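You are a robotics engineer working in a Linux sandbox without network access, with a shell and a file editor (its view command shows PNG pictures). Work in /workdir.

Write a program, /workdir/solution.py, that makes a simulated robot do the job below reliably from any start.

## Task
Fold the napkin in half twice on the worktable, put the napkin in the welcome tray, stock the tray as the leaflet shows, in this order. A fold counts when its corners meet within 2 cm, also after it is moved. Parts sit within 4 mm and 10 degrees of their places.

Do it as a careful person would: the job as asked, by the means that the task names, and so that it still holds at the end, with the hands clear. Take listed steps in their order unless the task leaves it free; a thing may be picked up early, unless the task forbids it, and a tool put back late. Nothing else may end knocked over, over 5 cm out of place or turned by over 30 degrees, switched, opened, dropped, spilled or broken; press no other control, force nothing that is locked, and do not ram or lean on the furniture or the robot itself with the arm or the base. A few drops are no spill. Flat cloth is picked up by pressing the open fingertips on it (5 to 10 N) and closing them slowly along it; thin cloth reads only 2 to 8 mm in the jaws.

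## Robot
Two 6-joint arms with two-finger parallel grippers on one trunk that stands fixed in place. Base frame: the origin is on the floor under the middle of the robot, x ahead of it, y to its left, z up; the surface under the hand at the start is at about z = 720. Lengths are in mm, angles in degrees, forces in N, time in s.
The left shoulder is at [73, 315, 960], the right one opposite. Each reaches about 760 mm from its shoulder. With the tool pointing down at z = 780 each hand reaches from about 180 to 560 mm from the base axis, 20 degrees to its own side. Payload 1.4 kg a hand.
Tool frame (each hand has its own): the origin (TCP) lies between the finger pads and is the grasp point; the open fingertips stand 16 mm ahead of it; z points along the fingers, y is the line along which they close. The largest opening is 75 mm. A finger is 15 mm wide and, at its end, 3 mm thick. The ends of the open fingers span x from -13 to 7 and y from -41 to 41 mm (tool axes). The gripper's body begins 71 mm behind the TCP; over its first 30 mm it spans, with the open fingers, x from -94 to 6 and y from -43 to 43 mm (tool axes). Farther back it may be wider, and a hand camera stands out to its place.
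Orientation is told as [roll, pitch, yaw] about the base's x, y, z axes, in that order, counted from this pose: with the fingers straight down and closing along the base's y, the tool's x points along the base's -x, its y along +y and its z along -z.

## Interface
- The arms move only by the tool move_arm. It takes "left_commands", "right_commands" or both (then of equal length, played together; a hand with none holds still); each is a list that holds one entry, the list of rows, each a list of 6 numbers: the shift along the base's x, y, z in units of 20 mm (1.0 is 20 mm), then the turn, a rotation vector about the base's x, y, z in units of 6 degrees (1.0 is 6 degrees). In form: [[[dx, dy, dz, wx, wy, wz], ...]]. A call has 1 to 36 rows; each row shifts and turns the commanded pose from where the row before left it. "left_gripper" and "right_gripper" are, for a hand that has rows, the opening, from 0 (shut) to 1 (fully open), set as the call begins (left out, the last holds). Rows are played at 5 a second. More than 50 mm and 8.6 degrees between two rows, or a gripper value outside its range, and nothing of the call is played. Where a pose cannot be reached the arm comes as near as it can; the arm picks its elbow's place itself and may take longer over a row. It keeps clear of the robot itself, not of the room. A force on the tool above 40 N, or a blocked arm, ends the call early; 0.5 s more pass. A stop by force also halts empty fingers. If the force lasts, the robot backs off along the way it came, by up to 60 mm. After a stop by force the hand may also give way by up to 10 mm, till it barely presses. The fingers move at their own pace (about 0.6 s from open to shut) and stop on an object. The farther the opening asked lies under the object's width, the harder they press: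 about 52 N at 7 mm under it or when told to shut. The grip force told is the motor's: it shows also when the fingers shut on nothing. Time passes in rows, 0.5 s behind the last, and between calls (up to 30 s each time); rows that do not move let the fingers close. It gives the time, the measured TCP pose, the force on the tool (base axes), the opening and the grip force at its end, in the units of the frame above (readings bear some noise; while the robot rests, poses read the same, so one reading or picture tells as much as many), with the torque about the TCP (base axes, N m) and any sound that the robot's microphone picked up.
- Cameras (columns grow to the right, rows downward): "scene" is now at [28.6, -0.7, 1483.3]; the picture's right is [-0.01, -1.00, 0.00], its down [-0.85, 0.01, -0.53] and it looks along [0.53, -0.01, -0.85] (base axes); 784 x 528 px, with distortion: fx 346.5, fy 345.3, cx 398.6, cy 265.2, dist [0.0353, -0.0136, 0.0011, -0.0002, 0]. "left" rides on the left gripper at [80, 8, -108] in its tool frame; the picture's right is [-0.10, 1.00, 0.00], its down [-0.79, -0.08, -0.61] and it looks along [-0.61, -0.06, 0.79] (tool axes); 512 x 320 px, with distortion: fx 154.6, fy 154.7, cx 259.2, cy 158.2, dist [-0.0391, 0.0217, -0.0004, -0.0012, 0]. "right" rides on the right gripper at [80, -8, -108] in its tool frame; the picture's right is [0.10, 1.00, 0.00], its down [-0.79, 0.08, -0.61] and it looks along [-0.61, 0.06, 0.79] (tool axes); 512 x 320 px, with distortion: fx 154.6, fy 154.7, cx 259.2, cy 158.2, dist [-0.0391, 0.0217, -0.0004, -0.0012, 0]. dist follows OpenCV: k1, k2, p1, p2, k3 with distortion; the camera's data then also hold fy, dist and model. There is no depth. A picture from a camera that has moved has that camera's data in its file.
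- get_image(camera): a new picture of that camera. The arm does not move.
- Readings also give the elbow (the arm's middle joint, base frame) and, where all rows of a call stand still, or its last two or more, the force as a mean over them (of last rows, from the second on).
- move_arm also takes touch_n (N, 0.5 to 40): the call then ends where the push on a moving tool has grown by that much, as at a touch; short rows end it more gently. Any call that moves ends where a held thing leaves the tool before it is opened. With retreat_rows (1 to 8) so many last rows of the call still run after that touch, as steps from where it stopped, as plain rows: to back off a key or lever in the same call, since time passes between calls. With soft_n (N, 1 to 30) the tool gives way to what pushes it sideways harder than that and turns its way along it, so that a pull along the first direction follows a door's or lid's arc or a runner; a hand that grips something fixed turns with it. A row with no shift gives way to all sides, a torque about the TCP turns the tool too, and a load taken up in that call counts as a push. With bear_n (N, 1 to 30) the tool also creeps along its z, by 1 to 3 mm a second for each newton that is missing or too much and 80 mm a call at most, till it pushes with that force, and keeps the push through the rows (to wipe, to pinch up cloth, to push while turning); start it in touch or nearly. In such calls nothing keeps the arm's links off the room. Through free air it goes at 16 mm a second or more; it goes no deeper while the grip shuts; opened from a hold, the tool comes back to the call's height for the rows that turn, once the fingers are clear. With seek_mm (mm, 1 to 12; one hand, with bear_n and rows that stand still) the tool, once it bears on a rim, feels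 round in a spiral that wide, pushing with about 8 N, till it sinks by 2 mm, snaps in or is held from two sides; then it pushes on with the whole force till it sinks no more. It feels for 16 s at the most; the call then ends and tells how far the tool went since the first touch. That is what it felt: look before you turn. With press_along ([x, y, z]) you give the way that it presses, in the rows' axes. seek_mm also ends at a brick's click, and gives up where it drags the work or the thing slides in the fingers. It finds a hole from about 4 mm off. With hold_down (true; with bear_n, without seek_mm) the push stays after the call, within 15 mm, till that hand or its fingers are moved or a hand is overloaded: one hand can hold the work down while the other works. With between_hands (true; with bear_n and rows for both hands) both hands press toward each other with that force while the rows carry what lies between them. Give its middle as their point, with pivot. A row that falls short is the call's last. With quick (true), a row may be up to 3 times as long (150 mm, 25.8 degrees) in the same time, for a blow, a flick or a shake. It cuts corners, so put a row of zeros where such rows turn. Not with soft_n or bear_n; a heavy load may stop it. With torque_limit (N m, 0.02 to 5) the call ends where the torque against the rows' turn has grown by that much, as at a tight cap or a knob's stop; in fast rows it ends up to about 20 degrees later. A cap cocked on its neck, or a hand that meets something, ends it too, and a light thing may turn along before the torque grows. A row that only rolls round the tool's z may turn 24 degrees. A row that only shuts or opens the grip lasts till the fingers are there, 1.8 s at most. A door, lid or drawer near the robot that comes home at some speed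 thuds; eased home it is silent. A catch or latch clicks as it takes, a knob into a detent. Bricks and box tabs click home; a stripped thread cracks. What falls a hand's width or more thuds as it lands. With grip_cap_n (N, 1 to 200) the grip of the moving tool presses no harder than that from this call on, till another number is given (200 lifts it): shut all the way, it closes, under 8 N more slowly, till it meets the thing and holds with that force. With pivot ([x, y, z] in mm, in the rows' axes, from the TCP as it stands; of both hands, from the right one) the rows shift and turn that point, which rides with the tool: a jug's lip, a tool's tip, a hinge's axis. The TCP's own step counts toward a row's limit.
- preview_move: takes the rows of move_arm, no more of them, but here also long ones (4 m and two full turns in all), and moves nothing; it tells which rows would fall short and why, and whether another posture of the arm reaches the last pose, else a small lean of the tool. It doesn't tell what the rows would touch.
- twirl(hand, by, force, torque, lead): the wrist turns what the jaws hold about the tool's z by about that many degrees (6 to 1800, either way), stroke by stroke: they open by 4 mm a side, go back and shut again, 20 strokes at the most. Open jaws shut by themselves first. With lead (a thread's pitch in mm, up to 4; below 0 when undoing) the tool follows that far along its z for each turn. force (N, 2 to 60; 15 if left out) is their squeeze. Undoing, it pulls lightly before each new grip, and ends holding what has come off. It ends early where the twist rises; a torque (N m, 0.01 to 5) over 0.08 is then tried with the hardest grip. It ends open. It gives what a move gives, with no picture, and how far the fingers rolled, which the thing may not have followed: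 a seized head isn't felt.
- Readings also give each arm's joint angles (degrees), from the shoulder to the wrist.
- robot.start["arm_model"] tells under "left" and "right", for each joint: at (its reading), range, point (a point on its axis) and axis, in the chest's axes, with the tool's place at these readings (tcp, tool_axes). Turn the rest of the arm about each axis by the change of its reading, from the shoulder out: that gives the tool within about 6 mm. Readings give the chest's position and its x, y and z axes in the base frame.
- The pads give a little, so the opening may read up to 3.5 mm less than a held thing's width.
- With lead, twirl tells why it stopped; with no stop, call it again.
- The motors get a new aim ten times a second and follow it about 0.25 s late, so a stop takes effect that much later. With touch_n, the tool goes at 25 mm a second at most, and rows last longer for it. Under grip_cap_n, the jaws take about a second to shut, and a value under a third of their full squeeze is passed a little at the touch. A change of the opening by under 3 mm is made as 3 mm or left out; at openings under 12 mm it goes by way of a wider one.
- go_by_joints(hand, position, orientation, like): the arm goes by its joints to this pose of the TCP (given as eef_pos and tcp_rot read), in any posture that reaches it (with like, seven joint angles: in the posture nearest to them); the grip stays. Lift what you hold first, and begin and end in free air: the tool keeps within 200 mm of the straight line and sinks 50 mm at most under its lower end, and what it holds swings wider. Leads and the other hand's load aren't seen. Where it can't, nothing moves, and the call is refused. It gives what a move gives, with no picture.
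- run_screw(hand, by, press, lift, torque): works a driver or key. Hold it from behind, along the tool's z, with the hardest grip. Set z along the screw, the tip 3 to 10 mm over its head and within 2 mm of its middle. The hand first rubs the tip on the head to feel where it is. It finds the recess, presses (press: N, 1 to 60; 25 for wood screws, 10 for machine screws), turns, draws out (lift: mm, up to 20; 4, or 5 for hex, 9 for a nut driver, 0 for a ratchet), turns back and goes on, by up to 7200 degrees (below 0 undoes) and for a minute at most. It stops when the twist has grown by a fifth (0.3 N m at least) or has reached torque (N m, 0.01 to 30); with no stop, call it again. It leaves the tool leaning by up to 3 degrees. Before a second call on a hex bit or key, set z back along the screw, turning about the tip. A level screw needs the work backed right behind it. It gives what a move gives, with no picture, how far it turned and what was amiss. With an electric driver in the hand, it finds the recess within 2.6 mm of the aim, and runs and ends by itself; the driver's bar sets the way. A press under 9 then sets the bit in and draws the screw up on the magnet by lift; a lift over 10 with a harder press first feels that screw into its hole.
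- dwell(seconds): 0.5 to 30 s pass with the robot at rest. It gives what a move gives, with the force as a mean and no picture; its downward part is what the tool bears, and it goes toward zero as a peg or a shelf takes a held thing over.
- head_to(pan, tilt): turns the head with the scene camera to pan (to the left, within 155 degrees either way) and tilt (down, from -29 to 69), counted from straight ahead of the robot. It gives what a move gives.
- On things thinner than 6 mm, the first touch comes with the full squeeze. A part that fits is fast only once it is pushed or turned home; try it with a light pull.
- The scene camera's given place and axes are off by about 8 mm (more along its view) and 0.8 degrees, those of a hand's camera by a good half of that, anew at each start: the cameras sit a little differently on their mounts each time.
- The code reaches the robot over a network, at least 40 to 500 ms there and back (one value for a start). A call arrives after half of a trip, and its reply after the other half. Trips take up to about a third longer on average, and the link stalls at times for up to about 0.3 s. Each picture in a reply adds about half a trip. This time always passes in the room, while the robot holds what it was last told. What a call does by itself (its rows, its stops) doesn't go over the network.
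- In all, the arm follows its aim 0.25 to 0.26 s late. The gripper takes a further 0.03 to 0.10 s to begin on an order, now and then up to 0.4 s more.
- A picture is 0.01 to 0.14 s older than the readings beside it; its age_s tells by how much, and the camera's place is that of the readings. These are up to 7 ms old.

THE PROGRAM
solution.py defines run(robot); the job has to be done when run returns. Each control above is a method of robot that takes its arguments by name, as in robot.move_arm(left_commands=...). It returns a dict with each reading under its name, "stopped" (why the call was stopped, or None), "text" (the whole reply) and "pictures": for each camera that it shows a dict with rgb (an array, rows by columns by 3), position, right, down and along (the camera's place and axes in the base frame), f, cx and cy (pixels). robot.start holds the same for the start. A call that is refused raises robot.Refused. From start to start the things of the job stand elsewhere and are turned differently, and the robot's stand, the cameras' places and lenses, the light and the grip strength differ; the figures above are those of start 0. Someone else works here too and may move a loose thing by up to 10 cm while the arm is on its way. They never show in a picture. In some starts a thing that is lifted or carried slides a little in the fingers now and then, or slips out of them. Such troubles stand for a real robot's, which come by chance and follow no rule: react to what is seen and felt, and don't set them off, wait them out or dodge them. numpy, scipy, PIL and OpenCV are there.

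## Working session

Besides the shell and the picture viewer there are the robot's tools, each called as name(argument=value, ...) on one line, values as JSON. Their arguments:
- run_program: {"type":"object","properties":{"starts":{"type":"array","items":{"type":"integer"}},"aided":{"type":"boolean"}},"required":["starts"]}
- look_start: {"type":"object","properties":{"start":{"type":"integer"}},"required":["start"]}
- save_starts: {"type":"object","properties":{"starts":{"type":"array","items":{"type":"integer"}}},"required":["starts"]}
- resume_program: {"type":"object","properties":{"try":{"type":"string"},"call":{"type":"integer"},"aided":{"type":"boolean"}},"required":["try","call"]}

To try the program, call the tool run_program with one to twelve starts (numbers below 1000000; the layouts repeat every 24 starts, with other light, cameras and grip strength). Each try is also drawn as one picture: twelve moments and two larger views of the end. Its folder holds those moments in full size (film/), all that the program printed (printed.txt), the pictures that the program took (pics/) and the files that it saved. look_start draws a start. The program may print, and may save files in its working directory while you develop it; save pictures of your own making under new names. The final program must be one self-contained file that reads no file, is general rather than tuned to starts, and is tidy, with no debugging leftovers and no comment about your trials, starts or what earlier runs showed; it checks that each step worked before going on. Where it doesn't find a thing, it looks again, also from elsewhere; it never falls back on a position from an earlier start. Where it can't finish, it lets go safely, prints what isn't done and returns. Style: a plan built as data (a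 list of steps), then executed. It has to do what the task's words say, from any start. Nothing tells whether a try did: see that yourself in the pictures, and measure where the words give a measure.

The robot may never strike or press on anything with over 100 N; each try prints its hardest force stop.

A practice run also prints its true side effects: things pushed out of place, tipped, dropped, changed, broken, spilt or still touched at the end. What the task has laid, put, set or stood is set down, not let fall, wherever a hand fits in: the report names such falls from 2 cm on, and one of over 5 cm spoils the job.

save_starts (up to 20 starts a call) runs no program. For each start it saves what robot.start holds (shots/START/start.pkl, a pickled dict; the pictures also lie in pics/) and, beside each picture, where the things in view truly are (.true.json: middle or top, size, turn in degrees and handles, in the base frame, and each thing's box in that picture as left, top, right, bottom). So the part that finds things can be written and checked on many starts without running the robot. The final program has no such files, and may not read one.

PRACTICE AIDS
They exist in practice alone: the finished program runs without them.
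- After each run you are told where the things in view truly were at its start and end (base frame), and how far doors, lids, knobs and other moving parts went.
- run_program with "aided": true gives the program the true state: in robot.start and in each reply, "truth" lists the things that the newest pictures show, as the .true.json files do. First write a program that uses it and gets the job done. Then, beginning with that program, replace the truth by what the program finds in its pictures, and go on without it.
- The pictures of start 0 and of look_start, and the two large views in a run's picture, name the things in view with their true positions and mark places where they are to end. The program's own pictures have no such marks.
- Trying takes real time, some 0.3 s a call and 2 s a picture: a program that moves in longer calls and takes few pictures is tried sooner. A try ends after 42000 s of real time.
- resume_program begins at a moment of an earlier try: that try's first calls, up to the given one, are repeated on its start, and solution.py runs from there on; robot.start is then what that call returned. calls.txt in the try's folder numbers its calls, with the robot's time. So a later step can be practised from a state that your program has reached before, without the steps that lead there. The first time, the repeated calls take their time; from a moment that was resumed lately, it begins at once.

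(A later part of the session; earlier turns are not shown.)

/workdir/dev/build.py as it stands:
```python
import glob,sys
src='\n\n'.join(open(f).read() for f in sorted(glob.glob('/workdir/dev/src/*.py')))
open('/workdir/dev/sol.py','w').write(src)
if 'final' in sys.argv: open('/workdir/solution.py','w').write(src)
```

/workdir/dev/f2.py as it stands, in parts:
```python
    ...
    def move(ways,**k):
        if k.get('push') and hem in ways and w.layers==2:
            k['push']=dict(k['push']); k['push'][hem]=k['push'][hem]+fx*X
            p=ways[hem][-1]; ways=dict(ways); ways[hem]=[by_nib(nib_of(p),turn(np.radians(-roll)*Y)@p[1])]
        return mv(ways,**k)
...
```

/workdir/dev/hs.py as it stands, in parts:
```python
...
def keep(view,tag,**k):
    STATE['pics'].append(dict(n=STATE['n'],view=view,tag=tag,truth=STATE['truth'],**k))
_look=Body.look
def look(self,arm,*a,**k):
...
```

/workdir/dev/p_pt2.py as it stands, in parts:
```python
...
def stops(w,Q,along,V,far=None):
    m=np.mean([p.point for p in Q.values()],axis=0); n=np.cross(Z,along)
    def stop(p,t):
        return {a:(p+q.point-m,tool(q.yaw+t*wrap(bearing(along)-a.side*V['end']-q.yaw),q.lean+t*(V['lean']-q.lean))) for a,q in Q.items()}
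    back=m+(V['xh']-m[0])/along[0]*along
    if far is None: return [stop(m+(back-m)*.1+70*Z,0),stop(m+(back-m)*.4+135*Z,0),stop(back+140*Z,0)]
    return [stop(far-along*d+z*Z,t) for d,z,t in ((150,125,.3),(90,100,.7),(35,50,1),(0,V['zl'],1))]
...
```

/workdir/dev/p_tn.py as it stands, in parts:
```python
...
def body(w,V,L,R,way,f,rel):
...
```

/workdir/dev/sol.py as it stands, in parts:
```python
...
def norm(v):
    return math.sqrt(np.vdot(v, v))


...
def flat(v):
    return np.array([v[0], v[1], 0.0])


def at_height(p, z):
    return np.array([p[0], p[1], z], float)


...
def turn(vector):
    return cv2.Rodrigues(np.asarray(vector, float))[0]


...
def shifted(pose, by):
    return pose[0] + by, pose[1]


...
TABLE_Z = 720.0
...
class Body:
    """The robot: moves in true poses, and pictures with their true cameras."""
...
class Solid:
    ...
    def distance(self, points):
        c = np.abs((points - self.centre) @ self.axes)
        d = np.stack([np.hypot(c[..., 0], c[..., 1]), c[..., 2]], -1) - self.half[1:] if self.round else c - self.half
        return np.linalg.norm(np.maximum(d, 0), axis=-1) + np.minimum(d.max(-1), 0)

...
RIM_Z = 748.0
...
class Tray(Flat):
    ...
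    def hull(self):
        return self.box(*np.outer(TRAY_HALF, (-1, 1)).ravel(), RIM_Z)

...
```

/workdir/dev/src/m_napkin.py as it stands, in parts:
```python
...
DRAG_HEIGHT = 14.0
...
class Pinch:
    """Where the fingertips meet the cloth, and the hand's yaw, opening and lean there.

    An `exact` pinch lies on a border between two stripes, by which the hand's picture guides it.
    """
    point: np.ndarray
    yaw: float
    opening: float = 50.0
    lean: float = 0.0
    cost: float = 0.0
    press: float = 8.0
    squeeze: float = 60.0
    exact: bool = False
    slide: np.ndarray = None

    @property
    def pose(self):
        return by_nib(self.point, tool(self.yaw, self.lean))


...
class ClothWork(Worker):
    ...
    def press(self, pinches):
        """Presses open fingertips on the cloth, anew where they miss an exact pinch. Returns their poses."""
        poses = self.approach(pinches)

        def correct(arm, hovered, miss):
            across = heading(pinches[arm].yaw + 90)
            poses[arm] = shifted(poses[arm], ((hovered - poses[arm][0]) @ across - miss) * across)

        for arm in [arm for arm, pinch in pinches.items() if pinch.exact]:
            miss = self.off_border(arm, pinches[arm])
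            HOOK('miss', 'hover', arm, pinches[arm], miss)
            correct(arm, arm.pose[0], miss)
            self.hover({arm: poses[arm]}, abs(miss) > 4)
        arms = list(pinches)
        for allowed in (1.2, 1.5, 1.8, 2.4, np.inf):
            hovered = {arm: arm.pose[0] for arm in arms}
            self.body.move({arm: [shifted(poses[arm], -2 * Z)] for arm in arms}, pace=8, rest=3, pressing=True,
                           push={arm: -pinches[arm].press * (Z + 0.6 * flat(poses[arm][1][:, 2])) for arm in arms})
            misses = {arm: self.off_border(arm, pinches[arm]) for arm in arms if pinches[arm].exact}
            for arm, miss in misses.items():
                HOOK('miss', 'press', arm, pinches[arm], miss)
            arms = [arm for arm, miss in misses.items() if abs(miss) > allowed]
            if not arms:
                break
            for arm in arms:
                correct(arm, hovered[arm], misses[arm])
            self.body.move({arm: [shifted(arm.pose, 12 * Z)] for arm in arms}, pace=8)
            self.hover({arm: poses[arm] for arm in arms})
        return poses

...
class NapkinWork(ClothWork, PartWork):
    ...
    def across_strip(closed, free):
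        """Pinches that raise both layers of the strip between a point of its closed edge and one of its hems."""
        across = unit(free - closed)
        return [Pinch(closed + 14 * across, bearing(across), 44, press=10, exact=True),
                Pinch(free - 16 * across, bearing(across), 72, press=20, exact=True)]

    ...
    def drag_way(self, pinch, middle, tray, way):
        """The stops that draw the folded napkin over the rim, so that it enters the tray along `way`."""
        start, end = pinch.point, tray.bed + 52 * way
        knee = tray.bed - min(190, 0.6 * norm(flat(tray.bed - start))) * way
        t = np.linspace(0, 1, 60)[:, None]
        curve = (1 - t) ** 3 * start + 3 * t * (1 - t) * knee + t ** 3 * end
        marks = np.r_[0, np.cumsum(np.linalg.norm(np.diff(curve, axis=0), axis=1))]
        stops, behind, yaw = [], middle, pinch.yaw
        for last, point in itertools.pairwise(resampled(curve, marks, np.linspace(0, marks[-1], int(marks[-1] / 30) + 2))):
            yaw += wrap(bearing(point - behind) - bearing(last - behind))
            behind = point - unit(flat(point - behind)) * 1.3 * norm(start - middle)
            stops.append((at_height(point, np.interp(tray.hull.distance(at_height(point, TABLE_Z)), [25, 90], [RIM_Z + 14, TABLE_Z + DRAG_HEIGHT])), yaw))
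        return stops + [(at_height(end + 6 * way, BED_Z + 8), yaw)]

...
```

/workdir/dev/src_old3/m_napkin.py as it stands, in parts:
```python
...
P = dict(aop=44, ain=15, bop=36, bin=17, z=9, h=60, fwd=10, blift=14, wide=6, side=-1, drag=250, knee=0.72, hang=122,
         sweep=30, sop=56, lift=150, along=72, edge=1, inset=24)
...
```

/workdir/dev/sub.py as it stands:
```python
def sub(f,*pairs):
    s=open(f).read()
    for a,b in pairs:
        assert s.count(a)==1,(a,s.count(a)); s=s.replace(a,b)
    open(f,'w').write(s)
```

```bash
cd /workdir/dev; cat src/g_cloth.py; cat src/k_hands.py
```

```text
# ---------------------------------------------------------------- seeing the napkin

NAPKIN = 291.5
CHECK = 27.3


@dataclass
class Bend:
    """A convex bend of an outline: its point, the ways along the outline from it, and its angle."""
    point: np.ndarray
    ahead: np.ndarray
    behind: np.ndarray
    angle: float
    index: int

    @property
    def inward(self):
        return heading(bearing(self.ahead) + self.angle / 2)

    @property
    def hold(self):
        """Where to pinch it, and the hand's yaw."""
        inset = np.clip(19 / np.tan(np.radians(self.angle / 2)), 15, 38)
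        return self.point + inset * self.inward, bearing(self.inward)


@dataclass
class Cloth:
    """The napkin's outline on the table, counter-clockwise, a point every two millimetres.

    `weave` holds, for each point, four times the direction of the checks beside it as a complex number.
    """
    outline: np.ndarray
    weave: np.ndarray
    mask: np.ndarray
    points: np.ndarray = None
    redness: np.ndarray = None

    def phase(self, point, across):
        """How far a point lies beyond the middle of the nearest red stripe, counted along `across`."""
        d = self.points - point
        weights = np.exp(-(d @ across / 20) ** 2 / 2 - (d @ np.cross(Z, across) / 25) ** 2 / 2)
        return -np.angle((weights * self.redness) @ np.exp(2j * np.pi * (d @ across) / CHECK)) * CHECK / (2 * np.pi)

    def on_border(self, points, across):
        """The points moved along `across` onto the nearest border between a red and a white stripe."""
        phases = np.array([self.phase(point, across) for point in points])
        border = np.sign(np.sin(2 * np.pi * phases / CHECK).sum()) * CHECK / 4
        return [point + wrap(border - phase, CHECK) * across for point, phase in zip(points, phases)]

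    @property
    def area(self):
        return cv2.contourArea(self.outline[:, :2].astype(np.float32))

    @property
    def middle(self):
        m = cv2.moments(self.outline[:, :2].astype(np.float32))
        return np.array([m['m10'] / m['m00'], m['m01'] / m['m00'], TABLE_Z])

    def corners(self):
        """The corners of the four straight sides that fit the outline best: near right, far right, far left, near left."""
        box = cv2.boxPoints(cv2.minAreaRect(self.outline[:, :2].astype(np.float32))).astype(float)
        box = np.c_[box, np.full(4, TABLE_Z)]
        box = box[np.argsort([bearing(p - box.mean(0)) for p in box])]
        sides, tangents = [], np.roll(self.outline, -2, axis=0) - np.roll(self.outline, 2, axis=0)
        for a, b in zip(box, np.roll(box, -1, axis=0)):
            u = unit(b - a)
            n = np.cross(Z, u)
            s, d = (self.outline - a) @ u, (self.outline - a) @ n
            near = (np.abs(s / norm(b - a) - 0.5) < 0.42) & (d < 0.4 * np.abs((box - a) @ n).max()) & (tangents @ u > 6.5)
            slope, offset = np.polyfit(s[near], d[near], 1) if near.sum() > 5 else (0, 0)
            sides.append((a + offset * n, u + slope * n))
        return np.array([p + u * np.linalg.lstsq(np.c_[u, -v], q - p, rcond=None)[0][0]
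                         for (p, u), (q, v) in zip(sides[-1:] + sides[:-1], sides)])

    def sides(self):
        """The lengths of the right, far, left and near side."""
        corners = self.corners()
        return np.linalg.norm(np.roll(corners, -1, axis=0) - corners, axis=1)

    def bends(self):
        n = 14
        ahead, behind = (np.roll(self.outline, k, axis=0) - self.outline for k in (-n, n))
        angles = np.degrees(np.arctan2(np.cross(ahead, behind)[:, 2], (ahead * behind).sum(1))) % 360
        bends = []
        for i in np.flatnonzero((angles == ndimage.minimum_filter1d(angles, 2 * n + 1, mode='wrap')) & (angles < 165)):
            sides = [self.outline.take(i + way * np.arange(4, 24), axis=0, mode='wrap') for way in (1, -1)]
            u, v = (unit(side[10:].mean(0) - side[:10].mean(0)) for side in sides)
            along = np.linalg.lstsq(np.c_[u, -v], sides[1].mean(0) - sides[0].mean(0), rcond=None)[0][0]
            tip = sides[0].mean(0) + along * u - self.outline[i]
            bends.append(Bend(self.outline[i] + unit(tip) * min(norm(tip), 6), u, v, (bearing(v) - bearing(u)) % 360, i))
        return [bend for bend in bends if bend.angle < 165]

    def alignment(self, indices, way):
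        """How well the checks beside these points of the outline follow a direction, from -1 to 1."""
        return (self.weave.take(indices, mode='wrap') * np.exp(-4j * np.radians(bearing(way)))).real.mean()

    def squareness(self, bend):
        """How much a bend looks like one of the napkin's own corners, from 0 to 1."""
        steps = np.arange(4, 24)
        aligned = min(self.alignment(bend.index + steps, bend.ahead), self.alignment(bend.index - steps, bend.behind))
        return np.clip(aligned / 0.6, 0, 1) * np.clip((35 - abs(bend.angle - 88)) / 20, 0, 1)

    def hems(self):
        """Stretches of the outline between two bends as (merit, start, end). Long, straight ones along the checks are best."""
        found = []
        for a, b in itertools.permutations(self.bends(), 2):
            chord = b.point - a.point
            part = np.arange(a.index, a.index + (b.index - a.index) % len(self.outline)) % len(self.outline)
            if 110 < norm(chord) < 1.25 * NAPKIN and 2 * len(part) < 1.5 * norm(chord):
                off = np.abs((self.outline[part] - a.point) @ np.cross(Z, unit(chord)))
                merit = norm(chord) * (0.3 + 0.7 * self.alignment(part, chord)) - 2.5 * off.mean()
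                merit += sum(50 * self.squareness(bend) - 0.4 * max(bend.angle - 100, 0) for bend in (a, b))
                found.append((merit - 3 * max(norm(chord) - NAPKIN - 14, 0), a, b))
        return sorted(found, key=lambda hem: -hem[0])

    def far_sides(self):
        """For a heap: pairs of bends, far enough apart for two hands, as (merit, right, left). The farthest are best."""
        return [(2 * (a.point[0] + b.point[0]), a, b) for a, b in itertools.permutations(self.bends(), 2)
                if b.point[1] - a.point[1] > 105]


def stripe_phase(view, hidden_by, point, across):
    """How far a point of flat cloth lies beyond the middle of the nearest red stripe in a hand's picture."""
    s, d = np.meshgrid(np.arange(-1.5 * CHECK, 1.5 * CHECK + 0.1, 0.5), np.arange(-14, 15.0))
    uv = view.project(point + s[..., None] * across + d[..., None] * np.cross(Z, across))
    L, shown = logs(sample(view.rgb, uv)), sample(hidden_by.astype(np.float32), uv) < 0.01
    waves = np.stack([np.ones_like(s), np.cos(2 * np.pi * s / CHECK), np.sin(2 * np.pi * s / CHECK)], -1)
    _, cos, sin = np.linalg.lstsq(waves[shown], (L[..., 0] - L[..., 1])[shown], rcond=None)[0]
    HOOK('stripes', math.hypot(cos, sin), sample(view.rgb, uv) * shown[..., None], view)
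    if math.hypot(cos, sin) < 0.03:
        raise Trouble('the napkin is not where it was seen')
    return -math.atan2(sin, cos) * CHECK / (2 * np.pi)


def find_cloth(view, table, ignored, height):
    """The largest patch of red and white checks on the table, outside the `ignored` cells; None if there is none."""
    points = table.points + (height - TABLE_Z) * Z
    uv = view.project(points)
    L = logs(sample(view.rgb.astype(np.float32), uv))
    red, yellow = blur(L[..., 0] - L[..., 1], 0.5), blur(L[..., 1] - L[..., 2], 0.6)
    wood = table.known & view.shows(uv)
    paler = np.median(yellow[wood]) - yellow
    pale = (paler > 0.165) & (L.max(-1) > 3.7) & view.shows(uv) & ~ignored
    checks = shrink(pale & (red > np.median(red[wood]) + 0.3), 1)
    count, labels, stats, _ = cv2.connectedComponentsWithStats(shrink(grow(pale & grow(checks, 15), 1), 2).astype(np.uint8))
    if count < 2 or stats[1:, 4].max() * CELL ** 2 < 6000:
        return None
    core = ndimage.binary_fill_holes(grow(labels == 1 + stats[1:, 4].argmax(), 2) & pale)
    around = grow(core, 12) & ~grow(core, 6) & ~pale & ~ignored
    white = shrink(core, 1) & (red < local_mean(red, shrink(core, 1), 6))
    level = local_mean(yellow, around, 8)
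    share = (level - yellow) / np.maximum(level - local_mean(yellow, white, 6), 0.1)
    mask = ndimage.binary_fill_holes(shrink(core, 2) | grow(core, 5) & (share > 0.5) & ~ignored)
    mask = grow(shrink(mask, 1), 1)
    fine = cv2.resize(blur(mask, 0.8), None, fx=2, fy=2) > 0.5
    contour = max(cv2.findContours(fine.astype(np.uint8), cv2.RETR_EXTERNAL, cv2.CHAIN_APPROX_NONE)[0], key=len)[:, 0]
    line = table.low + (contour[:, ::-1] - 0.5) * CELL / 2
    line = ndimage.gaussian_filter1d(line, 1.5, axis=0, mode='wrap')
    if cv2.contourArea(line.astype(np.float32), True) < 0:
        line = line[::-1]
    marks = np.r_[0, np.cumsum(np.linalg.norm(np.diff(line, axis=0), axis=1))]
    line = resampled(line, marks, np.arange(0, marks[-1], 2))
    cells = tuple(np.clip((line - table.low) / CELL, 0, np.array(mask.shape) - 1).astype(int).T)
    inner = shrink(mask, 1)
    pattern = (red - local_mean(red, inner, 5)) * inner
    ways, power = np.arange(0, 180, 15), []
    for way in ways:
        phase = points @ heading(way) * 2 * np.pi / CHECK
        power.append(blur(blur(pattern * np.cos(phase), 6) ** 2 + blur(pattern * np.sin(phase), 6) ** 2, 4)[cells])
    weave = np.exp(4j * np.radians(ways)) @ power / (np.sum(power, axis=0) + 1e-9)
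    weave /= np.abs(weave) + 0.15
    return Cloth(np.c_[line, np.full(len(line), TABLE_Z)], weave, mask, table.points[inner], pattern[inner])
# ---------------------------------------------------------------- moving about

# The point of the shut fingers that touches the table.
NIB = np.array([5.0, 0.0, 13.0])
TRAVEL_Z = 880.0
ARM_GAP = 24.0
HEAD_POSES = [(0, 58), (0, 53), (-8, 60), (8, 60)]


def nib_of(pose):
    return pose[0] + pose[1] @ NIB


def by_nib(point, R):
    return point - R @ NIB, R


class Worker:
    """The robot at its table: pictures, and ways through the room."""

    def __init__(self, robot):
        self.body = Body(robot)
        self.left, self.right = self.arms = self.body.arms
        self.head = self.table = self.tray = self.board = self.leaflet = self.cloth = None
        self.wanted, self.loose, self.seated, self.kept_free = [], [], {}, []

    @property
    def parts(self):
        return self.loose + [Part(kind, Tray.seat(self.tray.rack, pocket)) for pocket, kind in self.seated.items()]

    def things(self, but=None):
        return [solid for thing in [self.tray, self.board, self.leaflet] + self.parts if thing is not but for solid in thing.solids()]

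    def solids(self, but=None):
        return furniture(self.table) + self.things(but) if self.tray else []

    def floor(self, points):
        return np.maximum(self.board.floor(points), self.tray.floor(points))

    def covered(self, eye):
        """The cells of the map that the large things hide from a point."""
        return grow(hidden(eye, self.table, [self.tray.hull] + self.board.solids() + self.leaflet.solids()), 3)

    def other(self, arm):
        return self.right if arm is self.left else self.left

    def room(self, arm, q, opening):
        """How far an arm is from the things around it, and all of it but the fingers from the table."""
        middles, radii = arm.shape(q, opening)
        return min(clearance((middles, radii), self.solids()), (middles[:, 2] - radii)[2 * len(FINGER):].min() - TABLE_Z)

    def leaned(self, arm, point, R, margin=7.0, least=-30, room=-1e3, opening=30.0):
        """The pose with the nib at a point, leaned outward from `R` as little as reach and room allow."""
        axis = np.cross(unit(flat(point) - arm.chain.base), Z)
        for lean in sorted(range(least, 90, 5), key=abs):
            pose = by_nib(point, turn(np.radians(lean) * axis) @ R)
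            q = arm.joints(pose, margin=margin)
            if q is not None and (room < 0 or self.room(arm, q, opening) > room):
                return pose
        raise Trouble(f'the {arm.name} hand cannot reach {point.round()}')

    @staticmethod
    def gap(poses, opening):
        """How far hands at these poses are from each other."""
        shapes = [arm.shape(arm.joints(pose, margin=1), opening) for arm, pose in poses.items()]
        return gap_between(*shapes) if len(shapes) > 1 else np.inf

    def raised(self, arm, pose, by):
        for margin, room in ((5.0, 10.0), (3.0, -1e3)):
            with contextlib.suppress(Trouble):
                return self.leaned(arm, nib_of(pose) + by * Z, pose[1], margin, room=room)
        q = arm.joints(pose, -5)
        return arm.to_true(arm.chain.pose(arm.chain.nearest(arm.to_read(shifted(pose, by * Z)), arm.q if q is None else q)))

    def tracks_apart(self, tracks):
        """Whether the arms keep clear of each other when they follow these tracks together."""
        shapes = []
        for arm in self.arms:
            track = tracks.get(arm, np.array([arm.q, arm.q]))
            marks = arm.effort(track, 40)
            shapes.append([arm.shape(q, arm.opening) for q in resampled(track, marks, np.linspace(0, marks[-1], 16))])
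        gaps = [gap_between(*two) for two in zip(*shapes)]
        return min(gaps) > min(ARM_GAP + 12, gaps[0], gaps[-1]) - 4

    def way_over(self, arm, goal, aside):
        """A joint track to a pose, over everything that stands on the table, that comes in from `aside` mm to the arm's side."""
        ends = [arm.pose, goal] + [self.leaned(arm, nib_of(goal) + aside * arm.side * Y, goal[1], 3.0)] * (aside > 0)
        for extra in (0, 40, 80, 130, 180):
            start, end, *beside = [self.raised(arm, pose, max(TRAVEL_Z + extra - nib_of(pose)[2], 0)) for pose in ends]
            over = arm.along_joints(*[arm.joints(pose, margin=1) for pose in (start, *beside, end)])
            if min(clearance(arm.shape(q, FULL_OPENING), self.solids()) for q in over[min(2, len(over) - 1)::2]) > 12:
                break
        down = [arm.joints(blend(end, goal, t), margin=1) for t in (0.5, 1)]
        return arm.along_joints(*over[1:], *[q for q in down if q is not None])

    def part_hands(self):
        """Moves the hands apart, one at a time, where they block each other."""
        for arm, attempt in itertools.product(self.arms, range(3)):
            other, moves = self.other(arm), []
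            for way in map(unit, itertools.product((-1, 0, 1), (0, arm.side), (0, 1))):
                pose = shifted(arm.pose, 35 * way)
                q = arm.joints(pose)
                if q is not None and way.any() and clearance(arm.shape(q, arm.opening), self.solids()) > 3:
                    moves.append((gap_between(arm.shape(q, arm.opening), other.shape(other.q, other.opening)), q))
            for _, q in sorted(moves, key=lambda move: -move[0])[:5]:
                if not self.body.play({arm: arm.along_joints(q)}, pace=15):
                    break

    def travel(self, goals, grips=None):
        try:
            self.go_over(goals, grips)
        except Trouble:
            self.part_hands()
            self.go_over(goals, grips)

    def go_over(self, goals, grips):
        """Takes hands to poses by their joints."""
        low = [arm for arm in goals if nib_of(arm.pose)[2] < TRAVEL_Z - 15]
        if low:
            self.body.move({arm: [self.raised(arm, arm.pose, TRAVEL_Z - nib_of(arm.pose)[2])] for arm in low}, rest=0)
        for aside in (0, 80, 160):
            tracks = {arm: self.way_over(arm, goal, aside) for arm, goal in goals.items()}
            if self.tracks_apart(tracks):
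                return self.body.follow(tracks, pace=40, grips=grips)
            for a, b in itertools.permutations(goals, 2):
                if self.tracks_apart({a: tracks[a]}) and self.tracks_apart({a: tracks[a][[-1, -1]], b: tracks[b]}):
                    for arm in (a, b):
                        self.body.follow({arm: tracks[arm]}, pace=40, grips=grips)
                    return None
        self.body.move({arm: [self.leaned(arm, nib_of(arm.pose) + 120 * arm.side * Y, arm.pose[1], 3.0)] for arm in goals})
        self.body.follow({arm: self.way_over(arm, goal, 160) for arm, goal in goals.items()}, pace=40, grips=grips)

    @staticmethod
    def parking(*arms):
        """The goals that take hands out of the head's view of the table."""
        goals = {arm: (np.array([150, arm.side * 555, 1000.0]), tool(arm.side * 70, 10)) for arm in arms}
        return {arm: goal for arm, goal in goals.items() if norm(goal[0] - arm.pose[0]) > 40}

    def park(self):
        if self.parking(*self.arms):
            self.travel(self.parking(*self.arms))

    def overview(self):
        return self.body.picture('scene').placed(self.head.p, self.head.R)

    def look(self, arm):
        return self.body.look(arm, self.table, self.covered(arm.view_from(arm.pose, arm.camera).p))

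    def glance(self, arm):
        """A hand's picture as seen from where the hand is believed to be."""
        return arm.view_from(arm.pose, self.body.picture(arm.name))

    def survey(self, *kinds):
        """Maps the table, finds the things on it, and lets the arms learn where they truly are."""
        self.wanted = list(kinds)
        self.park()
        for (pan, tilt), slack in itertools.product(HEAD_POSES, (80, 50, 120)):
            try:
                self.body.call('head_to', pan=pan, tilt=tilt)
                self.head, middle = level_on_table(self.body.picture('scene'), slack)
                self.table = TableMap(middle)
                self.table.add(self.head, self.table.known)
                self.find_large_things(self.head)
                break
            except Trouble as trouble:
                complaint = trouble
        else:
            raise complaint
        self.table.known &= ~self.covered(self.head.p)
        self.observe()
        middle = self.cloth.middle if self.cloth else np.r_[self.table.low[0] + 200, 0, 0]
        for back, aside, heights, yaw in ((90, 135, [900], 25), (40, 135, [890], -10), (100, 125, [800, 840, 890], -20)):
            goals = {}
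            for arm, z in itertools.product(self.arms, heights):
                if arm not in goals or self.room(arm, arm.joints(goals[arm]), FULL_OPENING) < 25:
                    goals[arm] = self.leaned(arm, at_height(middle + [-back, arm.side * aside, 0], z), tool(-arm.side * yaw))
            self.travel(goals)
            for arm in self.arms:
                self.look(arm)

    def find_large_things(self, view):
        behind = np.any([np.zeros(view.rgb.shape[:2], bool)] + [part.pixels(view) for part in self.parts], axis=0)
        leaflet = Leaflet.find(Votes(view, self.table), self.table, self.leaflet, behind)
        votes = Votes(view, self.table, ignored=silhouette(view, leaflet.solids()))
        self.leaflet, self.board, self.tray = leaflet, Board.find(votes, self.table, self.board, behind), Tray.find(votes, self.table, self.tray, behind)

    def observe(self):
        """Parks the hands and brings what is known of the things up to date with a head picture."""
        self.park()
        view = self.overview()
        self.find_large_things(view)
        self.table.add(view, self.covered(view.p))
        self.cloth = self.cloth_in(view)
        ignored = grow(silhouette(view, self.leaflet.solids()), 1)
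        for part in self.parts[len(self.loose):]:
            ignored |= grow(part.pixels(view), 1)
        if self.cloth:
            ignored |= grow(cv2.fillPoly(np.zeros(ignored.shape, np.uint8), [np.round(view.project(self.cloth.outline)).astype(np.int32)], 1), 2)
        felt, known = grow(silhouette(view, self.board.solids()), 1), self.loose
        for mask in (ignored | silhouette(view, [self.tray.hull]), ignored):
            self.loose = find_parts(Votes(view, self.table, 22, mask, felt), self.table, self.floor, self.wanted, known)
            if self.cloth and self.tray.hull.distance(self.cloth.middle) > 0 or all(part.score > SURE / 2 for part in self.loose):
                break
        self.cloth = self.cloth_in(view)

    def cloth_in(self, view):
        ignored = grow(hidden(view.p, self.table, self.things(self.tray)), 1)
        cloth = find_cloth(view, self.table, ignored, TABLE_Z + 3)
        return find_cloth(view, self.table, ignored, BED_Z + 3) if cloth and self.tray.hull.distance(cloth.middle + Z) < 0 else cloth
```

```bash
cd /workdir; nproc; free -g | head -2; for r in $(ls runs | grep -E '^(099|10[0-9]|11[0-3])_'); do echo -n "$r "; grep -h VARIANT runs/$r/log.txt | cut -d' ' -f5- | tr '\n' ' '; grep -h "RES pressed" runs/$r/log.txt | sed 's/.*roll/roll/' | tr '\n' ' '; grep -h "RES shut" runs/$r/log.txt | sed 's/.*hand/hand/' | tr '\n' ' ';  grep -c "MISS press" runs/$r/log.txt | tr '\n' ' '; grep -h "RES end" runs/$r/log.txt | cut -d' ' -f6 ; done; cat dev/t154.py
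```

```text
2
               total        used        free      shared  buff/cache   available
Mem:               3           0           3           0           0           3
099_start960 960,dict(shift=-3) roll -1.2 hand [9. 0. 0.] roll -0.0 3 27
100_start960 960,dict(fx=-4) roll -1.7 hand [-0. -2.  0.] roll -1.9 4 64
101_start960 960,dict(roll=2) roll -0.8 hand [ 2. -1.  0.] roll -0.3 3 11
102_start960 960,dict(seq=1) roll -1.0 hand [ 3. -0. -0.] roll -0.8 6 22
103_start960 960,dict(slow=7.5) roll -0.7 hand [ 0. -0.  0.] roll -0.7 3 27
104_start960 960,dict(press=27) roll -2.2 hand [ 6.  1. -0.] roll -1.9 6 34
105_start960 960,dict(slow=7.5,relieve=(13,3)) roll -1.0 2 106_start960 960,dict(seq=1,relieve=(16,3)) roll -1.0 hand [ 6. -4. 10.] roll 0.4 2 28
107_start960 960,dict(slow=7.5,squeeze=2.5) roll -1.4 hand [ 4. -2.  1.] roll -0.9 2 51
108_start960 960,dict(slow=7.5,inset=30) roll -1.1 hand [ 3. -1.  1.] roll -0.7 4 30
109_start960 960,dict(roll=3.5) roll -0.1 hand [-6. -2. -1.] roll -0.8 5 11
110_start960 960,dict(roll=2,press=25) 6 111_start960 960,dict(opening=58,press=25,roll=1) roll -1.5 hand [-0.  0. -0.] roll -1.4 3 29
112_start960 960,dict(cpress=17) roll -1.2 hand [ 4. -0. -0.] roll -0.6 3 31
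113_start960 960,dict(roll=2.8) roll -0.7 hand [ 2. -2.  0.] roll -0.1 4 31
from vw import *
np.set_printoptions(linewidth=200)
for r in sys.argv[1:]:
    P=load(r)
    for i,p in enumerate(P):
        if p.get('what')=='fold_again':
            st=[q for q in P[:i] if q['tag']=='stage'][-3:]
            b=[q for q in P[:i] if q.get('what')=='swivel'][-1]
            C=[np.array(tr(q,'napkin')['own_corners'],float) for q in [b]+st+[p]]
            pre=[q for q in P[:i] if q.get('what')=='spread'][-1]; c0=np.array(tr(pre,'napkin')['own_corners'],float)
            topl=c0[:,0]<c0[:,0].mean()   # the near half ends on top
            near=C[0][:,0]<C[0][:,0].mean()
            o=[np.flatnonzero((near==n)&(topl==t))[0] for n,t in((1,1),(1,0),(0,0),(0,1))]
            s=np.sign(C[0][:,1].mean()-tr(b,'napkin')['centre'][1])
            print(r[-3:],'L' if s>0 else 'R',list(map(int,o)),'start dx',(C[0][o[0]]-C[0][o[1]])[0],(C[0][o[3]]-C[0][o[2]])[0],'shut dx',(C[1]-C[0])[o,0].astype(int),'dy',(s*(C[1]-C[0])[o,1]).astype(int),'hang z',(C[3][o,2]-nib_of(st[2]['poses'][int(s<0)])[2]).astype(int),'end x',(C[4][o,0]-C[4][:,0].mean()).astype(int),'y',(s*(C[4][o,1]-C[4][:,1].mean())).astype(int))
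```

```bash
cd /workdir/dev; ls ../runs | grep -E '^(08[5-9]|09[0-8])' | tr '\n' ' '; echo; cat vw.py | head -40; timeout 300 python t154.py $(ls ../runs | grep ^095 | awk '{n=substr($0,10)+0; if (int(n/24)%2==0) print}') 2>&1 | cut -c1-230
```

```text
085_start912 085_start914 085_start918 085_start921 085_start923 085_start925 085_start926 085_start928 085_start939 085_start940 085_start943 085_start944 086_start918 087_start918 088_start918 089_start923 090_start923 091_start923 092_start923 093_start923 094_start923 095_start1006 095_start960 095_start962 095_start967 095_start969 095_start972 095_start974 095_start976 095_start980 095_start987 095_start991 095_start992 096_start960 097_start960 098_start960 
import sys,pickle,glob; sys.path.insert(0,'/workdir/dev')
from sol import *
def load(run):
    d=glob.glob(f'/workdir/runs/{run}')[0]; F=glob.glob(d+'/pics.pkl') or sorted(glob.glob(d+'/pics.part.*'))
    return pickle.loads(b''.join(open(f,'rb').read() for f in F))
def tr(p,name):
    T=[t for t in p['truth'] or [] if t['name']==name and 'centre' in t]; return T[0] if T else None
def top(p,c,half=200,res=1.0,z=722,label='',mark=True):
    s=np.arange(half,-half,-res); x,y=np.meshgrid(c[0]+s,c[1]+s,indexing='ij'); v=p['view']
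    P=np.stack([x,y,np.full(x.shape,z)],-1); uv=v.project(P)
    im=cv2.remap(v.rgb,uv[...,0].astype('f4'),uv[...,1].astype('f4'),cv2.INTER_CUBIC)
    t=tr(p,'napkin')
    if t and mark:
        for i,k in enumerate(t['own_corners']):
            k=v.p+(np.array(k)-v.p)*(z-v.p[2])/(k[2]-v.p[2]); q=(int((c[1]+half-k[1])/res),int((c[0]+half-k[0])/res))
            cv2.circle(im,q,3,(0,0,255),-1); cv2.putText(im,str(i),(q[0]+5,q[1]),0,.5,(0,0,255),1)
    cv2.putText(im,label,(3,14),0,.5,(0,90,0),2); return im
def sheet(ims,cols,out='/workdir/dev/a.png'):
    h=max(i.shape[0] for i in ims);w=max(i.shape[1] for i in ims); W=np.zeros((h*((len(ims)+cols-1)//cols),w*cols,3),np.uint8)
    for k,i in enumerate(ims): W[k//cols*h:k//cols*h+i.shape[0],k%cols*w:k%cols*w+i.shape[1]]=i
    cv2.imwrite(out,W[...,::-1])
960 L [0, 3, 2, 1] start dx 0.0 -2.0 shut dx [ 39  28 -29 -30] dy [18  9  6  6] hang z [-112 -135 -115 -114] end x [  0 -16   6   8] y [ 4 -9  4  1]
962 L [2, 1, 0, 3] start dx 4.0 1.0 shut dx [ 39  31 -33 -32] dy [12  8 10  9] hang z [-119 -138 -101 -112] end x [ -3 -20  14  10] y [  1 -11   9   1]
967 R [0, 3, 2, 1] start dx 1.0 -2.0 shut dx [ 44  36 -23 -22] dy [21 17  3  1] hang z [-119 -133 -119 -116] end x [ -2 -15   8   9] y [  5 -16   4   6]
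969 R [3, 0, 1, 2] start dx 1.0 1.0 shut dx [ 52  43 -19 -21] dy [24 25  0 -2] hang z [-119 -119 -122 -119] end x [ 0 -2 -2  4] y [-3  3 -1  1]
972 L [1, 0, 3, 2] start dx 10.0 4.0 shut dx [ 36  30 -27 -29] dy [14 14  9 11] hang z [-116 -138 -121 -116] end x [  1 -15   4   8] y [ 3 -5 -2  5]
972 L [2, 3, 0, 1] start dx 1.0 -3.0 shut dx [ 41  38 -31 -30] dy [13 15 17 13] hang z [-110 -121 -121 -111] end x [ 2 -3 -5  6] y [ 3 -3 -1  1]
974 R [0, 3, 2, 1] start dx 2.0 3.0 shut dx [ 39  38 -32 -31] dy [16 17  7  5] hang z [-121 -138 -121 -120] end x [-8 -3  2  9] y [  8 -12   1   3]
976 R [3, 0, 1, 2] start dx 1.0 3.0 shut dx [ 49  42 -24 -24] dy [13 17  8  8] hang z [-111 -109 -115 -115] end x [ 3 -4 -2  3] y [ 1  0 -3  2]
980 R [3, 0, 1, 2] start dx 2.0 2.0 shut dx [ 43  42 -28 -30] dy [15 15  8  7] hang z [-115 -126 -121 -119] end x [ 0 -5  2  3] y [ 0 -1  0  0]
```

```bash
cd /workdir; for r in 099 101 103 109 113; do echo $r; grep -h "MISS.*op 72" runs/${r}_start960/log.txt | awk '{printf "%s %s b%s r%s | ", $5,$9,$13,$19}'; echo; done; for r in runs/095*; do echo -n "${r: -3} "; grep -h "MISS.*op 72" $r/log.txt | awk '{printf "%s %s %s b%s r%s | ", substr($5,1,1),substr($6,1,1),$9,$13,$19}'; echo; done; cat dev/tr.py
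```

```text
099
hover 4.7 b0.6 r0.2 | press 1.2 b-5.1 r-1.1 | 
101
hover 1.5 b0.3 r0.3 | press -1.2 b-6.9 r-0.7 | 
103
hover 1.4 b0.1 r0.2 | press 0.1 b-5.2 r-0.8 | 
109
hover 1.8 b0.7 r0.5 | press -2.5 b-10.2 r-0.3 | press 5.3 b-5.0 r-0.1 | press 1.1 b-12.4 r-0.1 | 
113
hover -1.0 b-2.3 r-0.0 | press -1.9 b-8.8 r-0.3 | press -0.5 b-9.7 r-0.7 | 
006 
960 h l 2.3 b0.9 r0.5 | p l -0.0 b-4.7 r-0.7 | 
962 h l 2.8 b0.4 r0.0 | p l 1.1 b-4.4 r-0.9 | h l 1.9 b0.0 r0.2 | p l 1.2 b-3.2 r-1.0 | 
967 h r -1.4 b-1.8 r-0.3 | p r -1.0 b-1.5 r0.4 | 
969 h r -0.6 b-0.1 r-0.2 | p r 0.1 b-0.2 r0.8 | 
972 h l 1.7 b0.8 r0.3 | p l 0.3 b-2.0 r-0.6 | h l -0.3 b0.4 r0.1 | p l -0.2 b0.4 r-0.5 | 
974 h r 1.5 b0.9 r0.1 | p r -1.3 b3.9 r1.6 | p r 0.2 b4.5 r1.4 | 
976 h r 0.0 b-0.2 r-0.3 | p r -0.7 b-0.3 r0.8 | 
980 h r 0.3 b-0.1 r-0.2 | p r -0.6 b-0.7 r0.5 | 
987 
991 
992 
from hl import *
def rel(w):
    oc=OC(); m=oc.mean(0); u=unit(flat(m+OFF-w.cloth.middle)); R=turn(np.radians(bearing(u)-45)*Z)
    return ((oc-at_height(m,oc[:,2].min()))@R).round().astype(int).tolist()
def drag_way(w,pinch,middle,tray,way):
    reach=norm(flat(pinch.point-middle))
    start,end=pinch.point,tray.bed+(reach-12)*way
    knee=tray.bed-min(190,0.6*norm(flat(tray.bed-start)))*way
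    t=np.linspace(0,1,60)[:,None]
    curve=(1-t)**3*start+3*t*(1-t)*knee+t**3*end
    marks=np.r_[0,np.cumsum(np.linalg.norm(np.diff(curve,axis=0),axis=1))]
    stops,behind,yaw=[],middle,pinch.yaw
    for last,point in itertools.pairwise(resampled(curve,marks,np.linspace(0,marks[-1],int(marks[-1]/30)+2))):
        yaw+=wrap(bearing(point-behind)-bearing(last-behind))
        behind=point-unit(flat(point-behind))*1.3*reach
        stops.append((at_height(point,np.interp(tray.hull.distance(at_height(point,TABLE_Z)),[25,90],[RIM_Z+14,TABLE_Z+DRAG_HEIGHT])),yaw))
    return stops+[(at_height(end+6*way,BED_Z+8),yaw)]
@dataclass
class Tilted(Pinch):
    spin: np.ndarray=None
    @property
    def pose(s): return by_nib(s.point,turn(s.spin)@tool(s.yaw,s.lean))
def take(w,arm,pinch,inward,still):
    if not still: return w.pinch({arm:pinch},DRAG_HEIGHT)
    pose=w.press({arm:pinch})[arm]; p0=arm.pose; o=arm.opening; log('  pressed',nib_of(p0)-pinch.point,nap_state())
    for k in range(1,still+1):
        w.body.play({arm:arm.along_line((p0[0]+o/2*k/still*inward,pose[1]))},pace=6,rest=2 if k<still else 6,bear=-pinch.press*Z,grips={arm:o*(1-k/still)},grip_cap_n=pinch.squeeze)
        log('  step',arm.opening,round((arm.pose[0]-p0[0])@inward,1),round((arm.pose[0]-p0[0])[2],1),nap_state())
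    w.body.move({arm:[w.raised(arm,arm.pose,DRAG_HEIGHT)]},pace=15); w.check_held([arm])
def to_tray(w,kind,inset,opening,press=8,squeeze=8,still=0,tilt=0,undo=0):
    arm,cloth,tray,(a,b,c,d)=w.right,w.cloth,w.tray,w.in_order(w.cloth)
    if kind=='corner': base=b if w.open_corner==3 else c; inward=unit(cloth.middle-base)
    else: base=(b+c)/2; inward=np.cross(Z,unit(c-b))
    wish=Tilted(base+inset*inward,bearing(inward)+(0 if kind=='corner' else 90),opening,press=press,squeeze=squeeze,spin=np.radians(tilt)*np.cross(inward,Z))
    choices=[]
    for (pinch,_),k in itertools.product(w.pinch_options(arm,wish,10,range(0,41,5)),range(4)):
        way=heading(tray.yaw+90*k+45*(kind=='corner')); veer=abs(wrap(bearing(way)-bearing(tray.bed-pinch.point)))
        if veer<75: choices.append((pinch.cost+(veer/40)**2+(wrap(bearing(way)-bearing(-inward))/70)**2,pinch,way))
    for _,pinch,way in sorted(choices,key=lambda c:c[0]):
        stops=drag_way(w,replace(pinch,point=pinch.point+(opening/2 if still else 0)*inward),cloth.middle+(opening/2 if still else 0)*inward*.8,tray,way)
        for follow,roll in itertools.product((1.0,0.7),(20,0)):
            plan=[{arm:(point,turn(np.radians(roll)*max(0,(i+4-len(stops))/3)*np.cross(Z,way))@tool(pinch.yaw+follow*(yaw-pinch.yaw),pinch.lean*max(1-i/4,0)))} for i,(point,yaw) in enumerate(stops)]
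            try:
                for stop in plan: w.holding(stop,(7.0,))
            except Trouble: continue
            sol.HOOK('plan',{arm:pinch}); log('drag',round(bearing(way)),follow,roll,round(stops[-1][1]-pinch.yaw)); log('REL before',rel(w))
            try:
                take(w,arm,pinch,inward,still); keep(w.body.picture('scene').placed(w.head.p,w.head.R),'stage'); log('  TAKEN',arm.opening,nap_state())
                w.carry(plan[:len(plan)//2],pace=14,loaded=True); keep(w.body.picture('scene').placed(w.head.p,w.head.R),'stage'); log('  HALF',arm.opening,nap_state())
                w.carry(plan[len(plan)//2:],pace=14,loaded=True)
                log('  DOWN',arm.opening,nap_state())
                if undo:
                    yaw=pinch.yaw+follow*(stops[-1][1]-pinch.yaw); pose=w.leaned(arm,at_height(nib_of(arm.pose),BED_Z),tool(yaw))
                    w.body.move({arm:[shifted(pose,10*Z),pose]},pace=8,rest=3,pressing=True,push={arm:-6*Z}); log('  PRESSED',nib_of(arm.pose),nap_state())
                    for o in (undo/2,undo): w.body.grip({arm:o},rows=4); log('  OPEN',arm.opening,nap_state())
            finally: w.let_go([arm],26)
            w.see_cloth(); log('REL after',rel(w)); return
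    raise Trouble('the tray is out of reach')
```

```bash
cd /workdir; ls -la runs/095_start960 | head -30; ls runs/095_start960/pics | head -8;  ls runs/095_start960/pics | wc -l; ls runs/095_start960/pics | tail -3; du -sh runs/095_start960/pics runs; df -h . | tail -1; head -12 runs/095_start960/calls.txt | cut -c1-150; grep -c get_image runs/095_start960/calls.txt; grep -n "class View" -A28 dev/src/a_geometry.py
```

```text
total 207764
drwxr-xr-x   4 agent agent     4096 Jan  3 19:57 .
drwxr-xr-x 299 agent agent    12288 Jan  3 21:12 ..
-rw-r--r--   1 agent agent     7657 Jan  1  1970 calls.txt
drwxr-xr-x   2 agent agent     4096 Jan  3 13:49 film
-rw-r--r--   1 agent agent  1719187 Jan  1  1970 film.png
-rw-r--r--   1 agent agent 22025171 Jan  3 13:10 fold1_122.pkl
-rw-r--r--   1 agent agent 23209694 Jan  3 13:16 fold2_171.pkl
-rw-r--r--   1 agent agent    21132 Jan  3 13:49 log.txt
drwxr-xr-x   2 agent agent    12288 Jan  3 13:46 pics
-rw-r--r--   1 agent agent 36700160 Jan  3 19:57 pics.part.aa
-rw-r--r--   1 agent agent 36700160 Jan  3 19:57 pics.part.ab
-rw-r--r--   1 agent agent  9450187 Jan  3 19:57 pics.part.ac
-rw-r--r--   1 agent agent 82850507 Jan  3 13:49 pics.pkl
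-rw-r--r--   1 agent agent        0 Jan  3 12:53 printed.txt
-rw-r--r--   1 agent agent       70 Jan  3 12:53 solution.py
000_left.json
000_left.png
000_right.json
000_right.png
000_scene.json
000_scene.png
004_scene.json
004_scene.png
192
395_left.png
396_right.json
396_right.png
33M	runs/095_start960/pics
17G	runs
/dev/vda        252G   19G   64G  23% /
1 4.8 s move_arm
2 6.0 s head_to
3 6.2 s get_image
4 7.5 s head_to
5 7.7 s get_image
6 9.0 s head_to
7 9.1 s get_image
8 10.5 s head_to
9 10.7 s get_image
10 12.2 s get_image
11 23.8 s move_arm
12 23.9 s get_image
93
166:class View:
167-    """A picture with its camera."""
168-
169-    def __init__(self, picture):
170-        self.rgb = picture['rgb']
171-        self.p = np.array(picture['position'], float)
172-        axes = np.array([picture['right'], picture['down'], picture['along']], float)
173-        self.R = Rotation.from_matrix(axes.T).as_matrix()
174-        self.K = np.array([[picture['f'], 0, picture['cx']], [0, picture['fy'], picture['cy']], [0, 0, 1.0]])
175-        self.dist = np.array(picture['dist'], float)
176-
177-    def placed(self, p, R):
178-        view = copy.copy(self)
179-        view.p, view.R = p, R
180-        return view
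181-
182-    def moved(self, shift, spin=np.zeros(3)):
183-        return self.placed(self.p + shift, turn(spin) @ self.R)
184-
185-    def project(self, points):
186-        c = (np.asarray(points, float) - self.p) @ self.R
187-        z = np.maximum(c[..., 2], 1e-3)
188-        x, y = np.clip(c[..., 0] / z, -3, 3), np.clip(c[..., 1] / z, -3, 3)
189-        k1, k2, p1, p2 = self.dist[:4]
190-        r2 = np.minimum(x * x + y * y, 4.0)
191-        g = 1 + k1 * r2 + k2 * r2 * r2
192-        u = x * g + 2 * p1 * x * y + p2 * (r2 + 2 * x * x)
193-        v = y * g + p1 * (r2 + 2 * y * y) + 2 * p2 * x * y
194-        return np.stack([u * self.K[0, 0] + self.K[0, 2], v * self.K[1, 1] + self.K[1, 2]], -1)
```

```bash
cd /workdir/dev; cp -r src src_old17; cat > e200.py <<'EOF'
from sub import sub
sub('src/m_napkin.py',
("""    An `exact` pinch lies on a border between two stripes, by which the hand's picture guides it.
""","""    An `exact` pinch lies on a border between two stripes, by which the hand's picture guides it.
    With `cant` the hand is rolled by so many degrees as it presses, so that the nearer finger bears more.
"""),
("    exact: bool = False\n","    exact: bool = False\n    cant: float = 0.0\n"),
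("""            self.body.move({arm: [shifted(poses[arm], -2 * Z)] for arm in arms}, pace=8, rest=3, pressing=True,
""","""            down = {arm: [(poses[arm][0] - 2 * Z, turn(-np.radians(pinches[arm].cant) * Y) @ poses[arm][1])] for arm in arms}
            self.body.move(down, pace=8, rest=3, pressing=True,
"""),
("72, press=20, exact=True)","72, press=20, exact=True, cant=2.2)"),
("""            stops.append((at_height(point, np.interp(tray.hull.distance(at_height(point, TABLE_Z)), [25, 90], [RIM_Z + 14, TABLE_Z + DRAG_HEIGHT])), yaw))
""","""            over = np.interp(tray.hull.distance(at_height(point, TABLE_Z)), [30, 120], [RIM_Z + 28, TABLE_Z + DRAG_HEIGHT])
            stops.append((at_height(point, min(over, RIM_Z + 12 + 0.2 * norm(flat(point - end)))), yaw))
"""))
sub('hs.py',
("""    STATE['pics'].append(dict(n=STATE['n'],view=view,tag=tag,truth=STATE['truth'],**k))
""","""    P=STATE['pics']; P.append(dict(n=STATE['n'],view=view,tag=tag,truth=STATE['truth'],**k))
    if len(P)>6:
        p=P[-6]; p['view']=v=copy.copy(p['view']); v.rgb=None
        if 'raw' in p: p['raw']=v=copy.copy(p['raw']); v.rgb=None
        if p.get('cloth') is not None: p['cloth']=replace(p['cloth'],mask=None,points=p['cloth'].points.astype('f4'),redness=p['cloth'].redness.astype('f2'))
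        if p.get('hand') is not None: p['hand']=np.packbits(p['hand'])
        if 'patch' in p: p['patch']=p['patch'].astype('u1')
_pic=Body.picture
def picture(s,c):
    v=_pic(s,c); v.file=f"{STATE['n']:03d}_{c}.png"; return v
Body.picture=picture
"""))
sub('vw.py',
("""    return pickle.loads(b''.join(open(f,'rb').read() for f in F))
""","""    P=pickle.loads(b''.join(open(f,'rb').read() for f in F))
    for p in P:
        if p['view'].rgb is None:
            v=p['view']; del v.rgb; v.__class__=Lazy; v.dir=d
            if p.get('hand') is not None and p['hand'].ndim==1: p['hand']=np.unpackbits(p['hand']).reshape(320,512)>0
    return P
class Lazy(View):
    @functools.cached_property
    def rgb(s): return np.ascontiguousarray(cv2.imread(s.dir+'/pics/'+s.file)[...,::-1])
"""))
EOF
python e200.py; python build.py; grep -n "mask" src/*.py | grep -i "cloth" | head; cat mn.py | head -60
```

```text
src/g_cloth.py:35:    mask: np.ndarray
src/g_cloth.py:154:    mask = ndimage.binary_fill_holes(shrink(core, 2) | grow(core, 5) & (share > 0.5) & ~ignored)
src/g_cloth.py:155:    mask = grow(shrink(mask, 1), 1)
src/g_cloth.py:156:    fine = cv2.resize(blur(mask, 0.8), None, fx=2, fy=2) > 0.5
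src/g_cloth.py:164:    cells = tuple(np.clip((line - table.low) / CELL, 0, np.array(mask.shape) - 1).astype(int).T)
src/g_cloth.py:165:    inner = shrink(mask, 1)
src/g_cloth.py:173:    return Cloth(np.c_[line, np.full(len(line), TABLE_Z)], weave, mask, table.points[inner], pattern[inner])
"""mock run of the napkin steps on the stored head pictures"""
from mp import *
def rect(end,way,long,wide):
    n=np.cross(Z,way); k=np.array([end-long*way-wide/2*n,end-wide/2*n,end+wide/2*n,end-long*way+wide/2*n,end-long*way-wide/2*n]); k[:,2]=720
    m=np.r_[0,np.cumsum(np.linalg.norm(np.diff(k,axis=0),axis=1))]; o=resampled(k,m,np.arange(0,m[-1],2))
    s,t=np.meshgrid(np.arange(-long,0,2.),np.arange(-wide/2,wide/2,2.)); s,t=s.ravel(),t.ravel(); P=at_height(end,720)+s[:,None]*way+t[:,None]*n
    return Cloth(o,np.full(len(o),np.exp(4j*np.radians(bearing(way)))),None,P,np.sin(2*np.pi*(s+long/2)/CHECK)+np.sin(2*np.pi*t/CHECK))
def one(n):
    t0=time.time()
    class J(Job):
        def lay(s,lay):
            m.held=1.5; m.cur=None; super().lay(lay); end=lay.slope[-1]; way=unit(flat(end-lay.slope[-2])); ex=next(iter(lay.pinches.values())).exact; s.note.append(f'lay{len(lay.pinches)}{"e"*ex}@{end[:2]}')
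            if not ex: s.cloth=rect(end+8*way,way,285,289) if len(lay.pinches)==2 else rect(end,way,230,200)
            else: s.cloth=rect(end+5*way,way,143 if s.layers==1 else 149,288 if s.layers==1 else 143)
        def presses(s,stops): s.stops=stops; return super().presses(stops)
        def swivel(s):
            super().swivel(); p,y=s.stops[-1]; way=heading(y); way*=np.sign(way@(s.grips[0]-p)); s.cloth=rect(p+71*way,way,143,288); s.note.append(f'sw@{p[:2]} {y:.0f}')
        def put_in_tray(s):
            m.held=5; super().put_in_tray(); way=unit(flat(s.grips[0]-s.tray.bed)); s.cloth=rect(s.tray.bed+71*way,way,143,143); s.note.append('tray')
    w,m=made(n,J)
    def hook(tag,*a):
        if tag=='trouble':
            w.note.append('!'+str(a[0]))
            if len(w.note)>14: raise KeyboardInterrupt
        if tag=='did' and not a[1]: w.note.append('NO '+a[0].text)
    sol.HOOK=hook
    try: w.carry_out([replace(st,work=getattr(J,st.work.__name__)) for st in PLAN[1:8]]) 
    except (Trouble,KeyboardInterrupt) as e: w.note.append('FAIL '+str(e))
    except Exception: w.note.append(traceback.format_exc()[-500:])
    return f'{n}: cpu {time.time()-t0:.0f} '+' | '.join(w.note)+' '+m.report()
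if __name__=='__main__':
    with Pool(2) as P:
        for r in P.imap(one,[int(a) for a in sys.argv[1:]] or sorted(H)): print(r[:700],flush=True)
```

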